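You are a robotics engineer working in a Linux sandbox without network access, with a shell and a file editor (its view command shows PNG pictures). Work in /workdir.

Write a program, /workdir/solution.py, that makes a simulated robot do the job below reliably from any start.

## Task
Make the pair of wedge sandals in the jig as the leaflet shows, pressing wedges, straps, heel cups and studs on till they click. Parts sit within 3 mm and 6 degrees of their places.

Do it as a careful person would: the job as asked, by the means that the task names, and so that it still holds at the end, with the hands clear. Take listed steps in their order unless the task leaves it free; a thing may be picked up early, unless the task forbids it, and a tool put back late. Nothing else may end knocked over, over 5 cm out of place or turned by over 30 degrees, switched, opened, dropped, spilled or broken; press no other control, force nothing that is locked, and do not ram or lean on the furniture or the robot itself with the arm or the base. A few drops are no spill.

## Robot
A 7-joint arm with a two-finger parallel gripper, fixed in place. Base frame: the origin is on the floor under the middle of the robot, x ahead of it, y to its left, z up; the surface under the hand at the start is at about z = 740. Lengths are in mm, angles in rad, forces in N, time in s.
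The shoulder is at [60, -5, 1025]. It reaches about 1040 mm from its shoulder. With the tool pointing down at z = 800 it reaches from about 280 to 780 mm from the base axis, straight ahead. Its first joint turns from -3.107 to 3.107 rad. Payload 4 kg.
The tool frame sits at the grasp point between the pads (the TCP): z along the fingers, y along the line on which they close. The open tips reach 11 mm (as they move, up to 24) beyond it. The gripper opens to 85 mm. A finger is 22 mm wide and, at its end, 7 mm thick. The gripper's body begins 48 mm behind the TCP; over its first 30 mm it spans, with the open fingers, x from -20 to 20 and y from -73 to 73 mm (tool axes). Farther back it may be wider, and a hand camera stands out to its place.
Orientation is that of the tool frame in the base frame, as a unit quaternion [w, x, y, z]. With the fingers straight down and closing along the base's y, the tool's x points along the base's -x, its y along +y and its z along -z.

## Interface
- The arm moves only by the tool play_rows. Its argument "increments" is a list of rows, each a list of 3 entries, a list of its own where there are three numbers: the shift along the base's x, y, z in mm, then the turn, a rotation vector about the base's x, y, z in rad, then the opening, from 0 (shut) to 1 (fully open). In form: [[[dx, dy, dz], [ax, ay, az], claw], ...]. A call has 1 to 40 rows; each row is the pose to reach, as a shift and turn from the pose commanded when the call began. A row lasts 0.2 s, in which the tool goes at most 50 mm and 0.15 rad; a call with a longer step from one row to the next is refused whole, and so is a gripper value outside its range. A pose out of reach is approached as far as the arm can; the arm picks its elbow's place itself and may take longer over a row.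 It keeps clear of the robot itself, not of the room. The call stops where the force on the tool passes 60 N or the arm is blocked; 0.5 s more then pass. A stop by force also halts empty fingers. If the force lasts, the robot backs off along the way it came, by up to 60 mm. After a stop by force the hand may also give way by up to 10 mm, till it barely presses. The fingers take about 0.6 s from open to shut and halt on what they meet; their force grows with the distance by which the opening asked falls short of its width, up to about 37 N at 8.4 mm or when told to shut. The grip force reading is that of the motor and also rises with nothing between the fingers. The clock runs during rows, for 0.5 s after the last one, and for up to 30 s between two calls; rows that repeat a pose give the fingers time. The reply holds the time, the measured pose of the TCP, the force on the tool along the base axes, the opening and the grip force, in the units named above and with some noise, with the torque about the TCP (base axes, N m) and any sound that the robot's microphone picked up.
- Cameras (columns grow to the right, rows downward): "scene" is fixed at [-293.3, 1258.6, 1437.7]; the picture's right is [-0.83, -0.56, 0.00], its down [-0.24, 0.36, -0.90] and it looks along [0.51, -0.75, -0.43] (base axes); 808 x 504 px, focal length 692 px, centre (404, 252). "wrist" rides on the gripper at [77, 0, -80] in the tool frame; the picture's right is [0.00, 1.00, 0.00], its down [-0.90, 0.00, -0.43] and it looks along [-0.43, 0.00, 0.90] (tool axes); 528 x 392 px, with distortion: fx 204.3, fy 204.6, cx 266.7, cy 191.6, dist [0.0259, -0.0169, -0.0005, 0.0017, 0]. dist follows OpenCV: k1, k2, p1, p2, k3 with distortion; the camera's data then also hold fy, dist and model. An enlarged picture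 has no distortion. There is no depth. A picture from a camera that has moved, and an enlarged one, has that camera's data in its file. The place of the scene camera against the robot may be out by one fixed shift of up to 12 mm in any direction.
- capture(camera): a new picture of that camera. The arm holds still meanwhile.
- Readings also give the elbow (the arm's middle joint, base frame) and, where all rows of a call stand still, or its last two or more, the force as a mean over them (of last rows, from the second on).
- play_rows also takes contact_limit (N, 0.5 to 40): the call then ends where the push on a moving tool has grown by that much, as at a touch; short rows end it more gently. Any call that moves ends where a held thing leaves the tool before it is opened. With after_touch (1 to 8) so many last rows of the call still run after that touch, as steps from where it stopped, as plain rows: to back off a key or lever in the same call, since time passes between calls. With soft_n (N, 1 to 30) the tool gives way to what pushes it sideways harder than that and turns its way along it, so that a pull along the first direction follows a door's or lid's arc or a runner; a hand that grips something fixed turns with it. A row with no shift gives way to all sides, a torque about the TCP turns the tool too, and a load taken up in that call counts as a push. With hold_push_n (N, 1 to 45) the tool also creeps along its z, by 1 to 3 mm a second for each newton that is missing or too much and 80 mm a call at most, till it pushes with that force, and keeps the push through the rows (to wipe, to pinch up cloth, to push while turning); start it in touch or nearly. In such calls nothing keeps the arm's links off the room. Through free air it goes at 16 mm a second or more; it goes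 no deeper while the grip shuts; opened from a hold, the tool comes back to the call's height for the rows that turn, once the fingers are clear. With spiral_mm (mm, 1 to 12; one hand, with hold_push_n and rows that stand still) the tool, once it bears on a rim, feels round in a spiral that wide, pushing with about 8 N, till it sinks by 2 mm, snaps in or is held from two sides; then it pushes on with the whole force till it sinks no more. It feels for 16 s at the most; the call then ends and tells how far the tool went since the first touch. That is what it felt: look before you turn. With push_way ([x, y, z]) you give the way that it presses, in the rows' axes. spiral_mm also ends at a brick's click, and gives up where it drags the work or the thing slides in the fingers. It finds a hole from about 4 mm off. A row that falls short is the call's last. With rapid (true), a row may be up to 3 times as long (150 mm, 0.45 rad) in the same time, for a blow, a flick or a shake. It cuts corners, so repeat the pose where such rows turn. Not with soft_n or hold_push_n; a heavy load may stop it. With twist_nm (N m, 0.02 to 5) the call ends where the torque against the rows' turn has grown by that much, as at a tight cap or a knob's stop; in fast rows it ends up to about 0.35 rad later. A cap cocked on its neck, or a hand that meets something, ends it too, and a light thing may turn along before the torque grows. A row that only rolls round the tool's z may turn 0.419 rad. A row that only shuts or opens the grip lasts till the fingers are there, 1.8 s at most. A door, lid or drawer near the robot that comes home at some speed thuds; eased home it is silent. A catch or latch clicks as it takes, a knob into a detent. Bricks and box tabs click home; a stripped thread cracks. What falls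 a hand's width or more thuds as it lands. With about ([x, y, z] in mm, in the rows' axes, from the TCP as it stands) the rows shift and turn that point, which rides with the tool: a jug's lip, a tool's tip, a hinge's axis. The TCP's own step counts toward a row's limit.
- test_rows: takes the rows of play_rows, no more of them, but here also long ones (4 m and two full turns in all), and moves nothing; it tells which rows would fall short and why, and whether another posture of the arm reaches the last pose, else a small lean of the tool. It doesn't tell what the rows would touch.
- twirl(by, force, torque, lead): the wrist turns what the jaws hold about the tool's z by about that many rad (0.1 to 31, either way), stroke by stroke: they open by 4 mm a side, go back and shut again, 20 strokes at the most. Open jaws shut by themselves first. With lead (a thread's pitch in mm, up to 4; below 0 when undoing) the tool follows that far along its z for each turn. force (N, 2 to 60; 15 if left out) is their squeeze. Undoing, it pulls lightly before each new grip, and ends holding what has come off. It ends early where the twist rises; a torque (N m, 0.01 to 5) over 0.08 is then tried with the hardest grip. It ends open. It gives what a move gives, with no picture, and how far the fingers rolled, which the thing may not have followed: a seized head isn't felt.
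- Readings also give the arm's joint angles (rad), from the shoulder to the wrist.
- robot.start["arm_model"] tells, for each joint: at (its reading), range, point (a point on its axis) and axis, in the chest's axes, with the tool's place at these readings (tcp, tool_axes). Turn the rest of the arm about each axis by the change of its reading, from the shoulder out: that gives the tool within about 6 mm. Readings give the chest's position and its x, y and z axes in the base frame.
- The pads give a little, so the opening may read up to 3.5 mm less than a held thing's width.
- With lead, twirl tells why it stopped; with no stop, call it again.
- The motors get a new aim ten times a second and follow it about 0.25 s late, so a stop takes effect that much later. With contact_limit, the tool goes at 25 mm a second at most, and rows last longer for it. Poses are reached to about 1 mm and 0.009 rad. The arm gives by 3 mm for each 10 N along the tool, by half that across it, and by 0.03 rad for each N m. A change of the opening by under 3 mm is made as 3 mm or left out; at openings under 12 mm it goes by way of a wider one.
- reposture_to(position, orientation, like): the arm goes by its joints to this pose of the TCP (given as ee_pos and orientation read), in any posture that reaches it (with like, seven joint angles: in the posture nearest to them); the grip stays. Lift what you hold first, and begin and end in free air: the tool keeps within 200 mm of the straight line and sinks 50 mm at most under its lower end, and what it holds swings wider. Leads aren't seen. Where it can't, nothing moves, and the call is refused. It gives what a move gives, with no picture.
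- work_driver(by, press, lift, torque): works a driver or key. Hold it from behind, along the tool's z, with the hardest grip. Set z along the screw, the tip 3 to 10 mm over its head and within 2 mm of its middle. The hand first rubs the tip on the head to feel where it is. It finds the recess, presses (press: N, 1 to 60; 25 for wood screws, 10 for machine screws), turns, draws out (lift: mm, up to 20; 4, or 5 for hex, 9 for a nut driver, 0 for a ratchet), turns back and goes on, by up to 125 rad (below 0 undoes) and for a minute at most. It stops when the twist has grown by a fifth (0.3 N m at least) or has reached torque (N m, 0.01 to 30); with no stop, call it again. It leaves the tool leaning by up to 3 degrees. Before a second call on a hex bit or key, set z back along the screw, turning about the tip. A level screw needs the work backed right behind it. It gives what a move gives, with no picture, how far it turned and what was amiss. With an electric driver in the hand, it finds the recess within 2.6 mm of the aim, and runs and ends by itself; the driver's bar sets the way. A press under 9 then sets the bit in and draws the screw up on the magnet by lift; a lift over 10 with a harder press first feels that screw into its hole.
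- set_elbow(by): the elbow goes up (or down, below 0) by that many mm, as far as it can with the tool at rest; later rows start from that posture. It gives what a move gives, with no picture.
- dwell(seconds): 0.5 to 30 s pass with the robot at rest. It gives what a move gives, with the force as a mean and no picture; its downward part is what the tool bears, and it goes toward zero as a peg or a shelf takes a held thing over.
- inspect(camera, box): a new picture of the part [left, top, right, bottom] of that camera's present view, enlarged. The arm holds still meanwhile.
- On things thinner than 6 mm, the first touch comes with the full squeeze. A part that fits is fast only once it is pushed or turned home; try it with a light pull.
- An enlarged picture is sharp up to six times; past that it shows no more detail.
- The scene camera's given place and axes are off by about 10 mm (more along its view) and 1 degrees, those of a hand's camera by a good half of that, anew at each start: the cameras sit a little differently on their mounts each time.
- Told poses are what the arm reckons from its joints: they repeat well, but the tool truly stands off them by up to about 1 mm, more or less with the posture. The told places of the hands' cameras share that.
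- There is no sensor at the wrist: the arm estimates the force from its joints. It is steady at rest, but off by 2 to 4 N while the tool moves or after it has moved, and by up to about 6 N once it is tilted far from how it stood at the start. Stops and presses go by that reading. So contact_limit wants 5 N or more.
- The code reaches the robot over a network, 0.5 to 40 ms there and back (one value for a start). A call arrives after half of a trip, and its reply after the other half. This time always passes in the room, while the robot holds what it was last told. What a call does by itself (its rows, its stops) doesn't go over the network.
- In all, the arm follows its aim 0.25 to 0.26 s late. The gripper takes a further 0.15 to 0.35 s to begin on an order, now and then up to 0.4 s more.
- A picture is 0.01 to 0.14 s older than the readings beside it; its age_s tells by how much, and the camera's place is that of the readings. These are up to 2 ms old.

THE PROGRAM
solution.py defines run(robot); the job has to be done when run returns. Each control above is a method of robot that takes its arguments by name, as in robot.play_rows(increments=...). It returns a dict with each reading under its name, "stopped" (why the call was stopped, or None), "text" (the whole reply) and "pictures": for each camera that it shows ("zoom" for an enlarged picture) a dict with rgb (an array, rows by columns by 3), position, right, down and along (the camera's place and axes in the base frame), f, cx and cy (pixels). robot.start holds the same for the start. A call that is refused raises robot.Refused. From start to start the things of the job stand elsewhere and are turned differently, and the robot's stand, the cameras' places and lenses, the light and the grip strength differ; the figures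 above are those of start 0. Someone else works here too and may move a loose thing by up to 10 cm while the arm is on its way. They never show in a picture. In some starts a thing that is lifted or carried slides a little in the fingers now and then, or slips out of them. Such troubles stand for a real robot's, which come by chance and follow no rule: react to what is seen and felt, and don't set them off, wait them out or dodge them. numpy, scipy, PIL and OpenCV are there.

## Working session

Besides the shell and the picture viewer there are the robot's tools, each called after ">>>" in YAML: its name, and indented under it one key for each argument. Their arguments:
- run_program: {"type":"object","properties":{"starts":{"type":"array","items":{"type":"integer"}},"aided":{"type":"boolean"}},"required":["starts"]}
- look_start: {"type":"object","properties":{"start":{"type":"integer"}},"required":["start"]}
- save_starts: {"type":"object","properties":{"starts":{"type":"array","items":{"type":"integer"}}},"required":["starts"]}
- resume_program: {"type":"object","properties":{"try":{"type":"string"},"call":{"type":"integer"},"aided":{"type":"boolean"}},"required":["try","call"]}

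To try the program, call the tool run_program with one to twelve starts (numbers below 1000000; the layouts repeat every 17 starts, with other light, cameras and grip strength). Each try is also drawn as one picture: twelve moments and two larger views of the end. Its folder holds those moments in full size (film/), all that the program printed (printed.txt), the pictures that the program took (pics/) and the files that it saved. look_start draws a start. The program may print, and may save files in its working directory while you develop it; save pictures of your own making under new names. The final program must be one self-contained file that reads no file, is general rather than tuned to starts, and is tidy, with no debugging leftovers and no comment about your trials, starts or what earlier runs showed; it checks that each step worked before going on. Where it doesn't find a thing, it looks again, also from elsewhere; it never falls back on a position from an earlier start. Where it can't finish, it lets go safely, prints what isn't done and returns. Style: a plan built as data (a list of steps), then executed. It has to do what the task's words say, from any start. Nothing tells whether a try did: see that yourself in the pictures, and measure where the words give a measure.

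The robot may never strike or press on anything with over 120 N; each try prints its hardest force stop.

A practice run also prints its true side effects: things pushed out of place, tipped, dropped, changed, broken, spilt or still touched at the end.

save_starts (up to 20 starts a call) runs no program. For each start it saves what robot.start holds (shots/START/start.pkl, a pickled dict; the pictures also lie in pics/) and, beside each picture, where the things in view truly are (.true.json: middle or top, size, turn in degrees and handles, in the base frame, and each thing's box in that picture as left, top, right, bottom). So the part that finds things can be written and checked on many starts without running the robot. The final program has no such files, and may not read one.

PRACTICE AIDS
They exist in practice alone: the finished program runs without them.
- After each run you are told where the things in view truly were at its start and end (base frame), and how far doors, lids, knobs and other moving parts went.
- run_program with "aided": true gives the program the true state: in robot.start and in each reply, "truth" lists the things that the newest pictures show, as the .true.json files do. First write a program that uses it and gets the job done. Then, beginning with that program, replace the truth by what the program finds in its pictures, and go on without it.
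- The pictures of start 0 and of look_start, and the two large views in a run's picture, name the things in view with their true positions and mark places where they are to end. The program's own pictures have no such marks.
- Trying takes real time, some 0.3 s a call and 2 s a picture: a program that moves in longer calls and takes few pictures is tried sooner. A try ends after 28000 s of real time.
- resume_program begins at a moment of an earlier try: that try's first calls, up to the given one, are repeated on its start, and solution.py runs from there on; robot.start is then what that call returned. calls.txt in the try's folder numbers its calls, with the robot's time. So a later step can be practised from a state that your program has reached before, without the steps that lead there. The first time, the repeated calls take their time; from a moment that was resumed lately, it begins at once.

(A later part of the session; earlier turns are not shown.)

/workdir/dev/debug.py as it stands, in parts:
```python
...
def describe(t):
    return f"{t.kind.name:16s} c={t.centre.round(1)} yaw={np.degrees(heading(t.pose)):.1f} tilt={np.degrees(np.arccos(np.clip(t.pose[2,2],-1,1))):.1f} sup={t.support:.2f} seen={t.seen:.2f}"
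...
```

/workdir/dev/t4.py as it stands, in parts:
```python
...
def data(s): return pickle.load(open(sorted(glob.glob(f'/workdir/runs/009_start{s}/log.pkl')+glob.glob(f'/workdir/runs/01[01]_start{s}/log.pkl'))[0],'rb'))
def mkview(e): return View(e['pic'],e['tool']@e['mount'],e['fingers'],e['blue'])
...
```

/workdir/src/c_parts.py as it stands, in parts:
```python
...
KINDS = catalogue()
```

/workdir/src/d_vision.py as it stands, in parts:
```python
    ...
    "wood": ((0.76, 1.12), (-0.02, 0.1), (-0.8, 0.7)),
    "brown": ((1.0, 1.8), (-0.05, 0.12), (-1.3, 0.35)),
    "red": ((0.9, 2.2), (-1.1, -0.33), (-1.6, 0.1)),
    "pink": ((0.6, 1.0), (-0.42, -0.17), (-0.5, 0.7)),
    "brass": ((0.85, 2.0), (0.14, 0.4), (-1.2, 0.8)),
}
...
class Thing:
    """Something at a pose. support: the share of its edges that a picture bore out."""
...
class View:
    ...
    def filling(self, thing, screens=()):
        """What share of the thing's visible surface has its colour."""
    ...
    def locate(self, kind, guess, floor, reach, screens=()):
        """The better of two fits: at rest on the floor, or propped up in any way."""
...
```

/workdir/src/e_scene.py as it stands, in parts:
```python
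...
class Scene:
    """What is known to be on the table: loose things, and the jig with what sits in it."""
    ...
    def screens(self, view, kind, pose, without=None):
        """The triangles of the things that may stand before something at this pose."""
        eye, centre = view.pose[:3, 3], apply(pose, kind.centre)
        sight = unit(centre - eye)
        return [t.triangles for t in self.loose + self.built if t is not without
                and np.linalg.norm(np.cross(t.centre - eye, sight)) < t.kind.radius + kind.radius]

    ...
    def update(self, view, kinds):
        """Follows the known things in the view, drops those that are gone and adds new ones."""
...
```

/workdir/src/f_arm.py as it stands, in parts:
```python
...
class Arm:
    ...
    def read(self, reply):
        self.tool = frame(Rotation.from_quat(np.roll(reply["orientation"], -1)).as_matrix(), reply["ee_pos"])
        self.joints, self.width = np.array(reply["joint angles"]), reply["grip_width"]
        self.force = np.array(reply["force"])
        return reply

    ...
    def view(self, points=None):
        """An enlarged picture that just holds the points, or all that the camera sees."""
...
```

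```bash
cd /workdir; cat src/f_arm.py src/h_job.py; cat dev/lib.py dev/debug.py dev/run_survey.py dev/t4.py
```

```text
# ----------------------------------------------------------------------------------- arm

DOWN = turn(x=np.pi)
SHOULDER = np.array([60.0, 0.0, 1025.0])
UPPER_ARM, FOREARM, HAND = 420.8, 314.3, 309.5
WIDEST = 85.0
CLEAR_FIELD = unit([-0.14, 0, 1])
ROW_LENGTH, ROW_TURN, ROWS_A_CALL = 47.0, 0.14, 21
FINGER = loft([level(rectangle(-x, x, inner, outer), -back) for back, x, inner, outer in (
    (0, 11, 0, 7), (12, 11, 0, 8), (37, 11, 0, 19), (39, 20, 1, 25), (52, 20, 1, 31), (66, 20, 0, 31))])
PALM = prism(rectangle(-20, 20, -62, 62), -85, -52)
BODY = joined([PALM, prism(circle(47), -360, -72),
               prism(rectangle(45, 95, -20, 20), -100, -62), prism(rectangle(-57, -35, -25, 25), -110, -66)])
FINGER_POINTS = np.vstack([FINGER.edges[:, 0], thinned(cloud(FINGER), 7),
                           thinned(cloud(prism(rectangle(-11, 11, 0, 7), -9, 0)), 3)])
BODY_POINTS = np.vstack([BODY.edges[:, 0], thinned(cloud(BODY), 18)])


class Trouble(Exception):
    """Something did not go as planned; the step has to be taken up anew."""


def fingertip(width):
    """How far the fingertips reach beyond the TCP."""
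    return np.sqrt(57.15 ** 2 - (np.clip(width, 0, WIDEST) / 2 - 5) ** 2) - 32.6


def fingers(points, width):
    """Points of one finger, given from the middle of its tip's inner edge, for both fingers."""
    one = points + np.stack([0 * width, width / 2, fingertip(width)], -1)[..., None, :]
    return np.concatenate([one, one * [-1, -1, 1]], -2)


def azimuth(point):
    return np.arctan2(point[1] - SHOULDER[1], point[0] - SHOULDER[0])


def posture(tool):
    """The joint angles for tool poses, with the elbow straight up."""
    wrist = tool[..., :3, 3] - HAND * tool[..., :3, 2] - SHOULDER
    span = np.linalg.norm(wrist, axis=-1)
    bend = np.clip((span ** 2 - UPPER_ARM ** 2 - FOREARM ** 2) / (2 * UPPER_ARM * FOREARM), -1, 1)
    q1, q4 = np.arctan2(wrist[..., 1], wrist[..., 0]), np.arccos(bend)
    q2 = np.arccos(wrist[..., 2] / span) - np.arctan2(FOREARM * np.sin(q4), UPPER_ARM + FOREARM * bend)
    m = Rotation.from_euler("ZY", np.stack([q1, q2 + q4], -1)).inv().as_matrix() @ tool[..., :3, :3]
    q5, q6 = -np.arctan2(m[..., 1, 2], m[..., 0, 2]), np.arccos(np.clip(m[..., 2, 2], -1, 1))
    return np.stack([q1, q2, 0 * q1, q4, q5, q6, np.arctan2(m[..., 2, 1], m[..., 2, 0])], -1)


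def tool_pose(q):
    upper = shift(*SHOULDER) @ turn(z=q[0]) @ turn(y=q[1]) @ shift(z=UPPER_ARM)
    lower = upper @ turn(y=q[3]) @ shift(z=FOREARM)
    return lower @ turn(z=-q[4]) @ turn(y=q[5]) @ turn(z=np.pi - q[6]) @ shift(z=HAND)


def reachable(tool):
    """Whether the arm gets there well within its joints' ranges and with its wrist bent."""
    q = posture(tool)
    return ((q > [-2.6, -1, -1, 0.25, -1.9, 0.22, -2.7]) & (q < [2.6, 2.1, 1, 2.47, 1.9, 1.92, 2.7])).all(-1)


def in_rows(path, length=ROW_LENGTH):
    """Poses along a path, after its first, that are one row apart."""
    apart = [max(distance / length, angle / ROW_TURN, 1e-6) for distance, angle in map(difference, path, path[1:])]
    run, path = np.cumsum([0] + apart), np.array(path)
    at = np.linspace(0, run[-1], int(np.ceil(run[-1])) + 1)[1:]
    turns = Slerp(run, Rotation.from_matrix(path[:, :3, :3]))(at).as_matrix()
    places = np.transpose([np.interp(at, run, path[:, k, 3]) for k in range(3)])
    return list(map(frame, turns, places))


class Arm:
    """Moves the arm and works its camera. load: the thing held, with its pose in the tool's frame."""

    def __init__(self, robot):
        self.robot, self.opening, self.load = robot, WIDEST, None
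        self.read(robot.start)
        self.lens = picture = robot.start["pictures"]["wrist"]
        axes = Rotation.from_matrix(np.transpose([picture[k] for k in ("right", "down", "along")]))
        self.mount = inverse(self.tool) @ frame(axes.as_matrix(), picture["position"])
        tint = (np.log(cv2.blur(picture["rgb"], (5, 5)) + 6.0) @ TINTS).reshape(-1, 3)
        tint = tint[tint[:, 2] > np.median(tint[:, 2]) - 0.3]
        self.blue = np.median(tint[tint[:, 0] < np.percentile(tint[:, 0], 20)], 0)

    def read(self, reply):
        self.tool = frame(Rotation.from_quat(np.roll(reply["orientation"], -1)).as_matrix(), reply["ee_pos"])
        self.joints, self.width = np.array(reply["joint angles"]), reply["grip_width"]
        self.force = np.array(reply["force"])
        return reply

    def play(self, poses, **options):
        """Plays the poses as rows, in as many calls as it takes. Tells the last reply."""
        base = self.tool
        for first in range(0, len(poses), ROWS_A_CALL):
            batch = poses[first:first + ROWS_A_CALL]
            rows = [[(pose[:3, 3] - base[:3, 3]).tolist(), rotation_vector(pose @ inverse(base)).tolist(),
                     float(self.opening / WIDEST)] for pose in batch]
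            reply, base = self.read(self.robot.play_rows(increments=rows, **options)), batch[-1]
            if reply["stopped"]:
                break
        return reply

    def line(self, goal, length=ROW_LENGTH, **options):
        return self.play(in_rows([self.tool, goal], length), **options)

    def grip(self, opening):
        self.opening = np.clip(opening, 0, WIDEST)
        return self.play([self.tool])

    def unwind(self, goal):
        """Goes to a pose in free air by the joints, to take up the usual posture there."""
        quaternion = np.roll(Rotation.from_matrix(goal[:3, :3]).as_quat(), 1)
        self.read(self.robot.reposture_to(position=goal[:3, 3].tolist(), orientation=quaternion.tolist(),
                                          like=posture(goal).tolist()))

    def travel(self, goal, terrain):
        """Rises clear of the terrain, swings over as the joints would, and comes down on the goal."""
        start, end = posture(self.tool), posture(goal)
        roll = self.joints[6] + self.joints[4] - start[4]
        start[6] = roll + wrap(start[6] - roll)
        path = [tool_pose(q) for q in np.linspace(start, end, 3 + int(abs(end - start).max() / 0.04))]
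        points = np.vstack([BODY_POINTS, fingers(FINGER_POINTS, self.width), fingers(FINGER_POINTS, self.opening)]
                           + ([apply(self.load.pose, thinned(self.load.kind.points, 8))] if self.load else []))
        swept = np.array([apply(pose, points) for pose in path])
        lift = np.maximum(15 - terrain.clearance(swept, 22), terrain.floor + 55 - swept[..., 2].min(1)).clip(0)
        lift = ndimage.maximum_filter1d(lift, 5)
        lift = np.minimum(np.maximum.accumulate(lift), np.maximum.accumulate(lift[::-1])[::-1])
        path = [shift(z=up) @ pose for up, pose in zip(lift, path)]
        rise = in_rows([self.tool, path[0]]) + path[:1] if lift[0] > 3 else []
        fall = path[-1:] + in_rows([path[-1], goal]) if lift[-1] > 3 else []
        across = in_rows((path if rise else [self.tool] + path[1:])[:None if fall else -1] + ([] if fall else [goal]))
        reply = self.play(rise + across + fall + [goal])
        if reply["stopped"]:
            raise Trouble(reply["stopped"])
        distance, angle = difference(self.tool, goal)
        if distance > 5 or angle > 0.05:
            raise Trouble("the arm fell short")

    def viewpoint(self, target, distance, lean=0.0, lean_to=0.0, spin=0.0):
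        """The tool pose that has the target amid the camera's clear field.

        lean_to, where the fingers lean to, and spin, where the camera is, count from straight outward.
        """
        rotation = turn(z=azimuth(target) + lean_to) @ turn(y=-lean) @ turn(z=spin - lean_to) @ DOWN
        return shift(*target - apply(rotation, self.mount[:3, 3] + distance * CLEAR_FIELD)) @ rotation

    def view(self, points=None):
        """An enlarged picture that just holds the points, or all that the camera sees."""
        camera, size = self.tool @ self.mount, np.array(self.lens["rgb"].shape[1::-1])
        low, high = np.zeros(2), size
        if points is not None:
            local = apply(inverse(camera), points)
            pixels = local[:, :2] / np.maximum(local[:, 2:], 10) * self.lens["f"] + [self.lens["cx"], self.lens["cy"]]
            pixels = np.clip(pixels, 0, size)
            extent = size * max((np.ptp(pixels, axis=0) / size).max(), 1 / 6)
            low = np.clip((pixels.min(0) + pixels.max(0) - extent) / 2, 0, size - extent)
            high = low + extent
        reply = self.robot.inspect(camera="wrist", box=[int(round(v)) for v in (*low, *high)])
        hand = fingers(FINGER.triangles.reshape(-1, 3), self.width).reshape(-1, 3, 3)
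        view = View(reply["pictures"]["zoom"], camera, apply(self.tool, np.vstack([hand, PALM.triangles])), self.blue)
        self.blue = view.blue
        return view

# ----------------------------------------------------------------------------------- job

CALIBRATION_VIEWS = (0.5, np.pi / 2, 1.7), (0.45, np.pi, 0.2), (0.15, 0, -0.2), (0.5, -np.pi / 2, -1.7)
SURVEY = [(x, 0) for x in range(650, -651, -260)] + [(x, 290) for x in range(-650, 651, 260)]


def jig_in(view, near, reach):
    """The jig as a camera sees it whose own pose may still be well off."""
    kind, evidence, fits = KINDS["jig"], (2 * view.likeness("wood") - 1) * view.open, []
    for _, pose in distinct(kind, view.guesses(kind, evidence, [*near, TABLE], reach)):
        for span in (25, 12, 4):
            jig = view.fit(kind, pose, 2 * FREE, span)
            pose = jig.pose
        fits.append(jig)
    return max((jig for jig in fits if jig.support > SURE and jig.seen > 0.4), key=lambda jig: jig.support, default=None)


def calibrated(sightings, mount):
    """The camera's mount and the jig's pose that agree best with all sightings of the jig."""
    def errors(x):
        jig, parts = sightings[0][1].pose @ nudge(x[6:]), [x[:6] / np.repeat([20, 0.05], 3)]
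        for tool, seen in sightings:
            pose = tool @ mount @ nudge(x[:6]) @ inverse(tool @ mount) @ seen.pose
            error = np.r_[pose[:3, 3] - jig[:3, 3], rotation_vector(pose @ inverse(jig))]
            spread = np.linalg.inv(seen.information) + np.diag(np.repeat([0.35, 0.0015], 3) ** 2)
            parts.append(np.linalg.solve(np.linalg.cholesky(spread), error))
        return np.concatenate(parts)

    best = least_squares(errors, np.zeros(12), x_scale=np.tile(np.repeat([1, 0.003], 3), 2))
    return mount @ nudge(best.x[:6]), sightings[0][1].pose @ nudge(best.x[6:]), abs(best.fun).max()


class Job:
    def __init__(self, robot):
        self.arm, self.scene, self.jig = Arm(robot), Scene(), None

    def find_jig(self):
        """Looks from where the arm is, then all round, till the jig is seen."""
        arm = self.arm
        for bearing in (None, 0.0, 0.7, -0.7, 1.4, -1.4):
            if bearing is not None:
                arm.unwind(arm.viewpoint(apply(turn(z=bearing), [450, 0, TABLE]), 440))
            jig = jig_in(arm.view(), arm.tool[:2, 3], 450)
            if jig:
                return jig
        raise Trouble("the jig is not to be seen")

    def calibrate(self):
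        """Finds the jig's pose and the camera's true place on the hand from several views."""
        arm, jig, sightings = self.arm, self.find_jig(), []
        for n, (lean, lean_to, spin) in enumerate(CALIBRATION_VIEWS[::-1 if arm.joints[6] > 0 else 1]):
            poses = [arm.viewpoint(jig.centre, 330, lean * part, lean_to, spin) for part in (1, 0.7, 0.4, 0)]
            pose = next((pose for pose in poses if reachable(pose)), poses[-1])
            if n:
                arm.travel(pose, self.scene.terrain())
            else:
                arm.unwind(pose)
            seen = jig_in(arm.view(apply(jig.pose, 1.1 * jig.kind.corners)), jig.centre[:2], 70)
            if seen:
                sightings.append((arm.tool, seen))
        if len(sightings) < 3:
            raise Trouble("the camera could not be calibrated")
        arm.mount, pose, _ = calibrated(sightings, arm.mount)
        self.jig = Thing(jig.kind, pose)
        self.scene.built, self.scene.floor = [self.jig], pose[2, 3] - JIG_THICKNESS

    def look_at(self, target, distance=400, spin=None, lean_to=0.0):
        """Takes in what lies round a point of the table, from as steeply above as the arm can."""
        arm, terrain = self.arm, self.scene.terrain()
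        if spin is None:
            spin = wrap(heading(self.jig.pose) + np.pi / 2 - azimuth(target))
        for lean in np.arange(0.1, 0.9, 0.1):
            pose = arm.viewpoint(target, distance, lean, lean_to, spin)
            if reachable(pose) and terrain.clearance(apply(pose, BODY_POINTS), 22) > 20:
                arm.travel(pose, terrain)
                field = level(rectangle(-0.6, 0.34, -0.6, 0.6), 1) * distance
                view = arm.view(apply(pose @ shift(*arm.mount[:3, 3]), field))
                self.scene.update(view, [kind for kind in KINDS.values() if kind is not self.jig.kind])
                return view

    def survey(self):
        for x, y in SURVEY:
            self.look_at(apply(self.jig.pose, [x, y, -JIG_THICKNESS]))
import glob,sys,pickle,json,time
for _f in sorted(glob.glob('/workdir/src/*.py')): exec(compile(open(_f).read(),_f,'exec'))
sys.path.insert(0,'/workdir'); from mont import mont
np.set_printoptions(precision=2,suppress=True,linewidth=170)
def draw(view,rgb,things,scale=1.0,label=True):
    im=cv2.resize(np.ascontiguousarray(rgb[...,::-1]),None,fx=scale,fy=scale,interpolation=cv2.INTER_CUBIC)
    for t in things:
        if not view.inside(view.pixels(apply(t.pose,t.kind.corners))).any(): continue
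        P=view.edges(t.kind,t.pose,[])[0]
        for u in view.pixels(apply(t.pose,P)): cv2.circle(im,tuple(((u+.5)*scale*8-4).astype(int)),5,(0,255,0),-1,cv2.LINE_AA,3)
        u=view.pixels(t.centre)*scale
        if label and abs(u).max()<3000: cv2.putText(im,''.join(w[:3] for w in t.kind.name.split())+f' {t.support:.2f}',(int(u[0])-30,int(u[1])),0,0.4,(0,255,255),1,cv2.LINE_AA)
    return im
def describe(t):
    return f"{t.kind.name:16s} c={t.centre.round(1)} yaw={np.degrees(heading(t.pose)):.1f} tilt={np.degrees(np.arccos(np.clip(t.pose[2,2],-1,1))):.1f} sup={t.support:.2f} seen={t.seen:.2f}"

# ---- DEBUG
import pickle, time as _time
np.set_printoptions(precision=2, suppress=True, linewidth=170)
LOG = []
_trace = open('trace.txt', 'w', buffering=1)
def trace(*a):
    print(*a, file=_trace)
def describe(t):
    return f"{t.kind.name:16s} c={t.centre.round(1)} yaw={np.degrees(heading(t.pose)):.1f} tilt={np.degrees(np.arccos(np.clip(t.pose[2,2],-1,1))):.1f} sup={t.support:.2f} seen={t.seen:.2f}"
class Spy:
    def __init__(s, robot):
        s.robot, s.start, s.Refused, s.n, s.t = robot, robot.start, robot.Refused, 0, 0.
    def __getattr__(s, name):
        def call(**kw):
            r = getattr(s.robot, name)(**kw); s.n += 1; s.last = r; s.t = r.get('time', s.t)
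            if name != 'inspect':
                extra = {k: v for k, v in r.items() if k not in ('stopped','text','time','ee_pos','orientation','force','moment','grip_width','grip_force','joint angles','elbow','chest position','chest axes','pictures','truth') and 'allow' not in k}
                opts = {k: v for k, v in kw.items() if k not in ('increments','position','orientation','like')}
                trace(f"   #{s.n} {s.t:.1f}s {name}[{len(kw.get('increments',[]))}] {opts or ''} p={r['ee_pos']} F={r['force']} w={r['grip_width']} q={np.round(r['joint angles'],2)} {r['stopped'] or ''} {extra or ''}")
            return r
        return call
_view = Arm.view
def view_logged(self, points=None):
    v = _view(self, points); r = self.robot.last
    LOG.append(dict(n=self.robot.n, pic=r['pictures']['zoom'], tool=self.tool, mount=self.mount, width=self.width, fingers=v.fingers, blue=v.blue, truth=r.get('truth'), q=self.joints))
    return v
Arm.view = view_logged
_cal = calibrated
def calibrated(sightings, mount):
    m, j, e = _cal(sightings, mount); d = inverse(mount) @ m
    trace('CAL', [round(float(s.support), 2) for _, s in sightings], d[:3, 3], rotation_vector(d) * 1e3, 'jig', j[:3, 3], rotation_vector(j) * 57.3, 'worst', round(e, 1))
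    return m, j, e
def run(robot):
    job = Job(Spy(robot)); a = job.arm
    try:
        job.calibrate()
        def upd(view, kinds):
            LOG[-1]['tag'] = 'survey'
            if apply(inverse(job.jig.pose), a.tool[:3, 3])[1] > 60 and abs(apply(inverse(job.jig.pose), a.tool[:3, 3])[0]) < 420:
                a.view(); LOG[-1]['tag'] = 'wide'
        job.scene.update = upd
        job.survey()
    finally:
        pickle.dump(dict(log=LOG, jig=job.jig and job.jig.pose, floor=job.scene.floor, mount=a.mount), open('log.pkl', 'wb'))
import os; os.environ['OPENBLAS_NUM_THREADS']='1'
exec(open('/workdir/dev/lib.py').read()); cv2.setNumThreads(1)
def data(s): return pickle.load(open(sorted(glob.glob(f'/workdir/runs/009_start{s}/log.pkl')+glob.glob(f'/workdir/runs/01[01]_start{s}/log.pkl'))[0],'rb'))
def mkview(e): return View(e['pic'],e['tool']@e['mount'],e['fingers'],e['blue'])
def truths(d):
    T={}
    for e in d['log']:
        for t in e['truth'] or []: T[(t['name'],*t['centre'])]=t
    return list(T.values())
def one(s,show=False):
    d=data(s); sc=Scene(); sc.built=[Thing(KINDS['jig'],d['jig'])]; sc.floor=d['floor']; ims=[]; t0=time.process_time()
    for e in d['log']:
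        if e.get('tag')!='survey': continue
        v=mkview(e); sc.update(v,[k for k in KINDS.values() if k.name!='jig'])
        if show: ims.append(draw(v,e['pic']['rgb'],sc.loose)[::-1,::-1] if 0 else draw(v,e['pic']['rgb'],sc.loose))
    out=[f'start {s}: {time.process_time()-t0:.0f}s']; left=list(sc.loose); sup=[]
    for t in truths(d):
        n=t['name'].replace('cork ','').replace('flower stud','stud'); c=[x for x in left if x.kind.name==n and np.linalg.norm(x.centre-t['centre'])<6]
        if c: left.remove(c[0]); sup.append(c[0].support)
        else: out.append(f"  MISSING {n} {t['centre']} tilt {t['tilt']}")
    out[0]+=f' found {len(sup)} minsup {min(sup):.2f}; '+' '.join(f"{x.kind.name}{apply(inverse(d['jig']),x.pose[:3,3])[:2].round()}/{np.degrees(wrap(heading(x.pose)-heading(d['jig']))):.0f}/{x.support:.2f}" for x in left if not x.kind.pinches)
    out+=['  EXTRA '+describe(x) for x in left if x.kind.pinches]
    if show: mont(ims,'/workdir/tmp/a.png',4,scale=.75)
    pickle.dump([(t.kind.name,t.pose,t.support) for t in sc.loose],open(f'/workdir/tmp/scene{s}.pkl','wb'))
    return '\n'.join(out)
if __name__=='__main__':
    S=[int(a) for a in sys.argv[1:]] or range(17)
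    if len(S)==1: print(one(S[0],True))
    else:
        import multiprocessing as mp
        with mp.Pool(2) as p:
            for o in p.imap(one,S): print(o,flush=True)
```

```bash
cd /workdir; ls start0/pics; ls shots | head -30; cat mont.py; cat build.sh
```

```text
000_scene.json
000_scene.png
000_wrist.json
000_wrist.png
0
1
10
11
12
13
14
15
16
2
3
4
5
6
7
8
9
import sys,cv2,numpy as np,glob
def mont(files,out,cols=3,rot=False,scale=1,label=True):
    ims=[]
    for f in files:
        im=cv2.imread(f) if isinstance(f,str) else f
        if rot: im=im[::-1,::-1].copy()
        if scale!=1: im=cv2.resize(im,None,fx=scale,fy=scale,interpolation=cv2.INTER_AREA if scale<1 else cv2.INTER_CUBIC)
        if label and isinstance(f,str): cv2.putText(im,f.split('/')[-1][:-4],(3,14),0,0.5,(0,255,255),1)
        ims.append(im)
    h=max(i.shape[0] for i in ims); w=max(i.shape[1] for i in ims)
    rows=(len(ims)+cols-1)//cols
    M=np.zeros((h*rows,w*cols,3),np.uint8)
    for k,i in enumerate(ims): M[k//cols*h:k//cols*h+i.shape[0],k%cols*w:k%cols*w+i.shape[1]]=i
    cv2.imwrite(out,M)
if __name__=='__main__':
    import argparse
    p=argparse.ArgumentParser(); p.add_argument('files',nargs='+'); p.add_argument('-o',default='tmp/m.png'); p.add_argument('-c',type=int,default=3); p.add_argument('-r',action='store_true'); p.add_argument('-s',type=float,default=1)
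    a=p.parse_args(); mont(a.files,a.o,a.c,a.r,a.s)
#!/bin/bash
# build.sh [extra files]: concatenates src/*.py and the extras into solution.py
cd /workdir; for f in src/*.py "$@"; do cat $f; echo; done | python3 -c "
import sys,re
print(re.sub(r'\n{4,}','\n\n\n',sys.stdin.read()).rstrip())" > solution.py; python3 -m py_compile solution.py && wc -l solution.py; rm -rf __pycache__
```

View /workdir/start0/pics/000_scene.png

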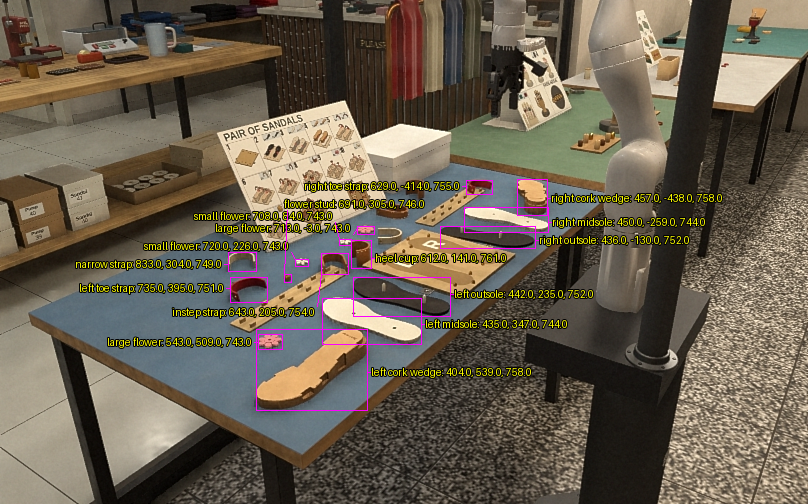

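```bash
cd /workdir; python3 - <<'E'
import re
p='src/d_vision.py'; s=open(p).read()
s=s.replace('"brown": ((1.0, 1.8), (-0.05, 0.12), (-1.3, 0.35)),','"brown": ((0.85, 1.8), (-0.09, 0.1), (-1.3, 0.2)),')
s=s.replace('"brass": ((0.85, 2.0), (0.14, 0.4), (-1.2, 0.8)),','"brass": ((0.6, 2.0), (0.13, 0.4), (-1.2, 0.9)),')
open(p,'w').write(s)
E
python3 dev/t4.py 0
```

```text
start 0: 33s found 13 minsup 0.66; right rack[315. 160.]/3/0.79 left rack[-306.  166.]/0/0.74
  MISSING left wedge [404.0, 539.0, 758.0] tilt 0
  MISSING stud [691.0, 305.0, 746.0] tilt 0
  MISSING right toe strap [629.0, -414.0, 755.0] tilt 87
  EXTRA narrow strap     c=[631.3   4.5 749.2] yaw=-53.8 tilt=90.0 sup=0.87 seen=1.00
  EXTRA heel cup         c=[401.8 442.3 763. ] yaw=16.8 tilt=4.7 sup=0.55 seen=1.00
  EXTRA narrow strap     c=[848.3 210.9 772. ] yaw=153.5 tilt=11.5 sup=0.79 seen=0.76
  EXTRA heel cup         c=[ 743.4 -283.8  761.1] yaw=-14.3 tilt=0.0 sup=0.81 seen=1.00
  EXTRA instep strap     c=[ 715.9 -131.8  750.1] yaw=-86.1 tilt=90.0 sup=0.89 seen=1.00
```

View /workdir/tmp/a.png

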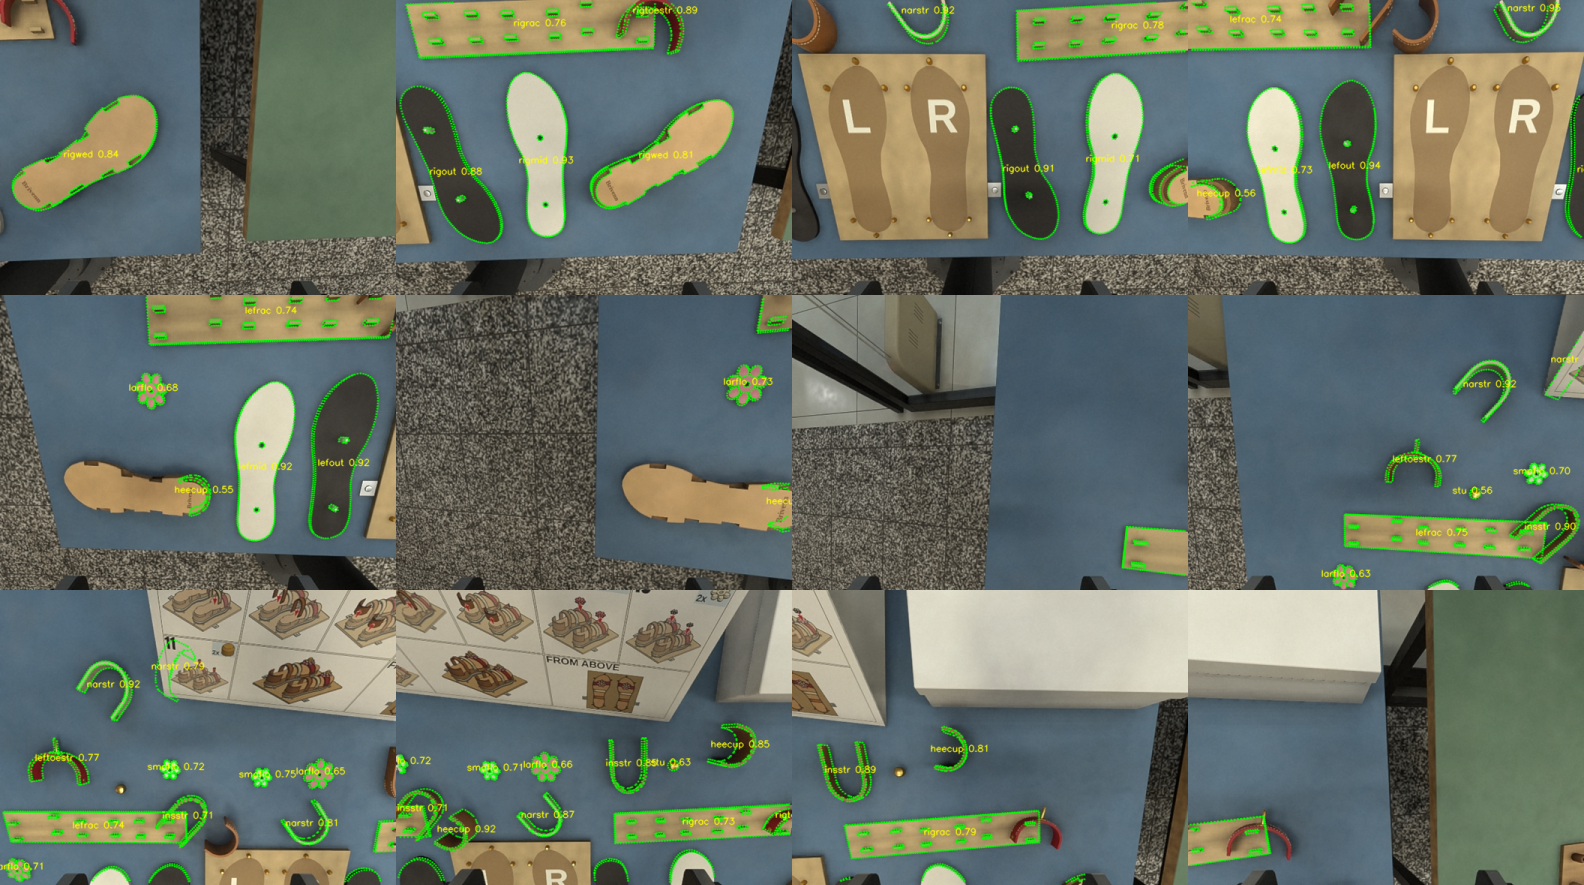

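```bash
cd /workdir; cat > dev/t6.py <<'E'
exec(open('/workdir/dev/t4.py').read().split("if __name__")[0])
d=data(0); L=[e for e in d['log'] if e.get('tag')=='survey']
sc=Scene(); sc.built=[Thing(KINDS['jig'],d['jig'])]; sc.floor=d['floor']
_c=Scene.check
def check(self,view,kind,guess,reach,without=None):
    t=_c(self,view,kind,guess,reach,without); s=view.locate(kind,guess,self.floor,reach,self.screens(view,kind,guess,without))
    print('   ',describe(s),'fill %.2f'%view.filling(s,self.screens(view,kind,guess,without))); return t
Scene.check=check
v=mkview(L[4]); sc.update(v,[k for k in KINDS.values() if k.name!='jig'])
print(v.tint[260,200],v.tint[255,130], v.blue)
E
python3 dev/t6.py
```

```text
    left rack        c=[624.5 349.1 746.7] yaw=89.8 tilt=0.0 sup=0.46 seen=0.75 fill 0.95
    left rack        c=[624.3 354.2 746.7] yaw=-90.1 tilt=0.0 sup=0.74 seen=0.72 fill 0.95
    left rack        c=[634.7 352.6 746.7] yaw=102.7 tilt=0.0 sup=0.11 seen=0.67 fill 0.86
    left rack        c=[634.9 353.5 746.7] yaw=-77.7 tilt=0.0 sup=0.12 seen=0.62 fill 0.87
    right rack       c=[624.4 354.2 746.7] yaw=89.7 tilt=0.0 sup=0.62 seen=0.71 fill 0.93
    right rack       c=[624.6 354.4 746.7] yaw=-90.2 tilt=0.0 sup=0.43 seen=0.74 fill 0.95
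    right rack       c=[634.4 353.  746.7] yaw=102.4 tilt=0.0 sup=0.11 seen=0.62 fill 0.84
    right rack       c=[634.5 352.4 746.7] yaw=-77.4 tilt=0.0 sup=0.10 seen=0.62 fill 0.87
    right rack       c=[399.1 563.2 746.7] yaw=83.0 tilt=0.0 sup=0.09 seen=1.00 fill 0.73
    right rack       c=[399.  565.9 746.7] yaw=-96.4 tilt=0.0 sup=0.10 seen=1.00 fill 0.73
    right rack       c=[393.6 509.8 746.7] yaw=88.2 tilt=0.0 sup=0.11 seen=1.00 fill 0.72
    right rack       c=[393.7 511.  746.7] yaw=-91.8 tilt=0.0 sup=0.11 seen=1.00 fill 0.71
    left outsole     c=[441.2 235.  752.4] yaw=-87.2 tilt=0.0 sup=0.88 seen=1.00 fill 0.87
    left outsole     c=[441.7 231.  752.4] yaw=93.1 tilt=0.0 sup=0.20 seen=0.97 fill 0.80
    right outsole    c=[440.7 240.6 752.4] yaw=-87.0 tilt=0.0 sup=0.34 seen=1.00 fill 0.83
    right outsole    c=[441.3 234.4 752.4] yaw=86.5 tilt=0.0 sup=0.19 seen=1.00 fill 0.83
    right outsole    c=[438.1 245.4 752.4] yaw=-99.8 tilt=0.0 sup=0.22 seen=1.00 fill 0.78
    right midsole    c=[433.6 351.  744.4] yaw=-90.1 tilt=0.0 sup=0.31 seen=1.00 fill 0.89
    right midsole    c=[433.5 347.3 744.4] yaw=83.3 tilt=0.0 sup=0.20 seen=1.00 fill 0.88
    left midsole     c=[434.  346.9 744.4] yaw=-89.7 tilt=0.0 sup=0.92 seen=1.00 fill 0.99
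    left midsole     c=[433.  341.  746.3] yaw=90.6 tilt=1.1 sup=0.21 seen=1.00 fill 0.83
    narrow strap     c=[508.9 330.4 769.5] yaw=8.6 tilt=0.0 sup=0.20 seen=1.00 fill 1.00
    narrow strap     c=[518.4 336.6 769.4] yaw=22.0 tilt=9.5 sup=0.27 seen=1.00 fill 0.98
    narrow strap     c=[500.2 329.5 769.5] yaw=0.7 tilt=0.0 sup=0.23 seen=1.00 fill 1.00
    narrow strap     c=[519.2 336.9 769.5] yaw=30.0 tilt=0.0 sup=0.15 seen=1.00 fill 0.98
    small flower     c=[537.2 337.6 743.2] yaw=1.9 tilt=0.0 sup=0.06 seen=1.00 fill 1.00
    small flower     c=[536.3 342.  743.2] yaw=22.8 tilt=0.0 sup=0.05 seen=1.00 fill 1.00
    small flower     c=[539.3 339.  743.2] yaw=36.6 tilt=0.0 sup=0.06 seen=1.00 fill 0.96
    small flower     c=[536.7 336.6 743.2] yaw=48.4 tilt=0.0 sup=0.04 seen=1.00 fill 1.00
    narrow strap     c=[291.4 612.1 769.7] yaw=93.3 tilt=2.2 sup=0.25 seen=1.00 fill 0.90
    narrow strap     c=[290.  616.2 771.7] yaw=79.3 tilt=6.8 sup=0.37 seen=1.00 fill 0.94
    narrow strap     c=[291.7 607.2 769.5] yaw=109.6 tilt=0.0 sup=0.40 seen=1.00 fill 0.85
    narrow strap     c=[297.4 628.7 769.5] yaw=55.6 tilt=0.0 sup=0.32 seen=1.00 fill 0.74
    small flower     c=[282.6 646.  743.2] yaw=25.5 tilt=0.0 sup=0.30 seen=1.00 fill 0.92
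    small flower     c=[284.  653.2 742.6] yaw=29.6 tilt=7.5 sup=0.47 seen=1.00 fill 0.89
    small flower     c=[283.2 642.5 743.2] yaw=19.5 tilt=0.0 sup=0.30 seen=1.00 fill 0.89
    small flower     c=[282.5 652.2 744.4] yaw=51.5 tilt=6.7 sup=0.31 seen=1.00 fill 0.93
    small flower     c=[408.7 183.8 743.2] yaw=0.3 tilt=0.7 sup=0.35 seen=0.40 fill 0.41
    small flower     c=[407.2 181.6 743.2] yaw=46.9 tilt=0.0 sup=0.30 seen=0.31 fill 0.48
    small flower     c=[406.5 181.3 743.2] yaw=40.8 tilt=0.0 sup=0.32 seen=0.31 fill 0.48
    right wedge      c=[399.9 539.3 757.6] yaw=-3.4 tilt=0.0 sup=0.40 seen=1.00 fill 0.91
    right wedge      c=[401.2 535.8 757.6] yaw=169.3 tilt=0.0 sup=0.16 seen=1.00 fill 0.88
    right wedge      c=[393.9 541.2 757.6] yaw=-18.9 tilt=0.0 sup=0.13 seen=1.00 fill 0.76
    right wedge      c=[391.6 539.1 757.6] yaw=2.3 tilt=0.0 sup=0.40 seen=1.00 fill 0.86
    left wedge       c=[402.9 539.8 757.6] yaw=-3.7 tilt=0.0 sup=0.48 seen=1.00 fill 0.95
    left wedge       c=[398.8 536.  757.6] yaw=169.7 tilt=0.0 sup=0.17 seen=1.00 fill 0.85
    left wedge       c=[395.4 539.6 757.6] yaw=-173.5 tilt=0.0 sup=0.15 seen=1.00 fill 0.78
    large flower     c=[542.8 507.8 743.6] yaw=33.8 tilt=0.0 sup=0.68 seen=1.00 fill 0.95
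    large flower     c=[542.8 507.8 743.6] yaw=33.1 tilt=0.0 sup=0.64 seen=1.00 fill 0.95
    large flower     c=[542.9 508.  743.6] yaw=-16.7 tilt=0.0 sup=0.60 seen=1.00 fill 0.94
    instep strap     c=[417.1 514.  781.2] yaw=89.4 tilt=1.5 sup=0.16 seen=1.00 fill 0.97
    instep strap     c=[403.4 512.2 780.4] yaw=111.1 tilt=5.0 sup=0.13 seen=1.00 fill 0.94
    instep strap     c=[403.2 501.4 780. ] yaw=131.9 tilt=0.0 sup=0.10 seen=1.00 fill 0.88
    instep strap     c=[417.4 515.6 779.2] yaw=86.6 tilt=3.3 sup=0.15 seen=1.00 fill 0.97
    heel cup         c=[406.3 523.7 761.1] yaw=-98.5 tilt=0.0 sup=0.07 seen=1.00 fill 0.99
    heel cup         c=[405.5 509.  761.1] yaw=-84.0 tilt=0.0 sup=0.03 seen=1.00 fill 0.98
    heel cup         c=[395.3 519.2 761.1] yaw=-70.3 tilt=0.0 sup=0.06 seen=1.00 fill 0.94
    heel cup         c=[406.9 530.5 761.5] yaw=112.2 tilt=5.5 sup=0.11 seen=1.00 fill 0.95
    instep strap     c=[608.  467.5 780. ] yaw=89.4 tilt=0.0 sup=0.18 seen=0.69 fill 0.70
    instep strap     c=[598.8 467.5 780. ] yaw=121.2 tilt=0.0 sup=0.11 seen=0.89 fill 0.52
    instep strap     c=[620.6 478.2 778.1] yaw=-6.0 tilt=0.5 sup=0.23 seen=0.54 fill 0.63
    instep strap     c=[607.9 469.4 780. ] yaw=140.3 tilt=0.0 sup=0.08 seen=0.75 fill 0.54
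    heel cup         c=[617.3 398.7 761.1] yaw=-69.3 tilt=0.0 sup=0.04 seen=0.55 fill 0.81
    heel cup         c=[617.3 403.8 761.1] yaw=-106.5 tilt=0.0 sup=0.07 seen=0.59 fill 0.81
    heel cup         c=[617.2 407.3 761.1] yaw=-88.0 tilt=0.0 sup=0.06 seen=0.58 fill 0.79
    heel cup         c=[616.  400.  761.1] yaw=87.9 tilt=0.0 sup=0.09 seen=0.55 fill 0.78
    instep strap     c=[609.7 305.4 780. ] yaw=98.6 tilt=0.0 sup=0.10 seen=0.64 fill 0.74
    heel cup         c=[615.2 254.1 761.1] yaw=84.9 tilt=0.0 sup=0.11 seen=0.56 fill 0.85
    heel cup         c=[612.2 246.8 761.1] yaw=68.7 tilt=0.0 sup=0.08 seen=0.54 fill 0.77
    heel cup         c=[610.7 242.2 764. ] yaw=25.6 tilt=7.7 sup=0.17 seen=0.51 fill 0.63
    heel cup         c=[614.5 262.2 760.6] yaw=107.4 tilt=5.3 sup=0.10 seen=0.56 fill 0.76
    heel cup         c=[620.  223.5 761.1] yaw=-146.0 tilt=0.0 sup=0.08 seen=0.20 fill 0.90
    heel cup         c=[623.3 226.5 761.1] yaw=-165.1 tilt=0.0 sup=0.03 seen=0.20 fill 0.91
    heel cup         c=[617.6 219.3 761.1] yaw=-116.6 tilt=0.0 sup=0.09 seen=0.19 fill 0.87
    heel cup         c=[625.9 226.7 761.1] yaw=174.4 tilt=0.0 sup=0.20 seen=0.26 fill 0.87
[0.94 0.05 0.17] [0.91 0.05 0.28] [-0.31  0.04  4.67]
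```

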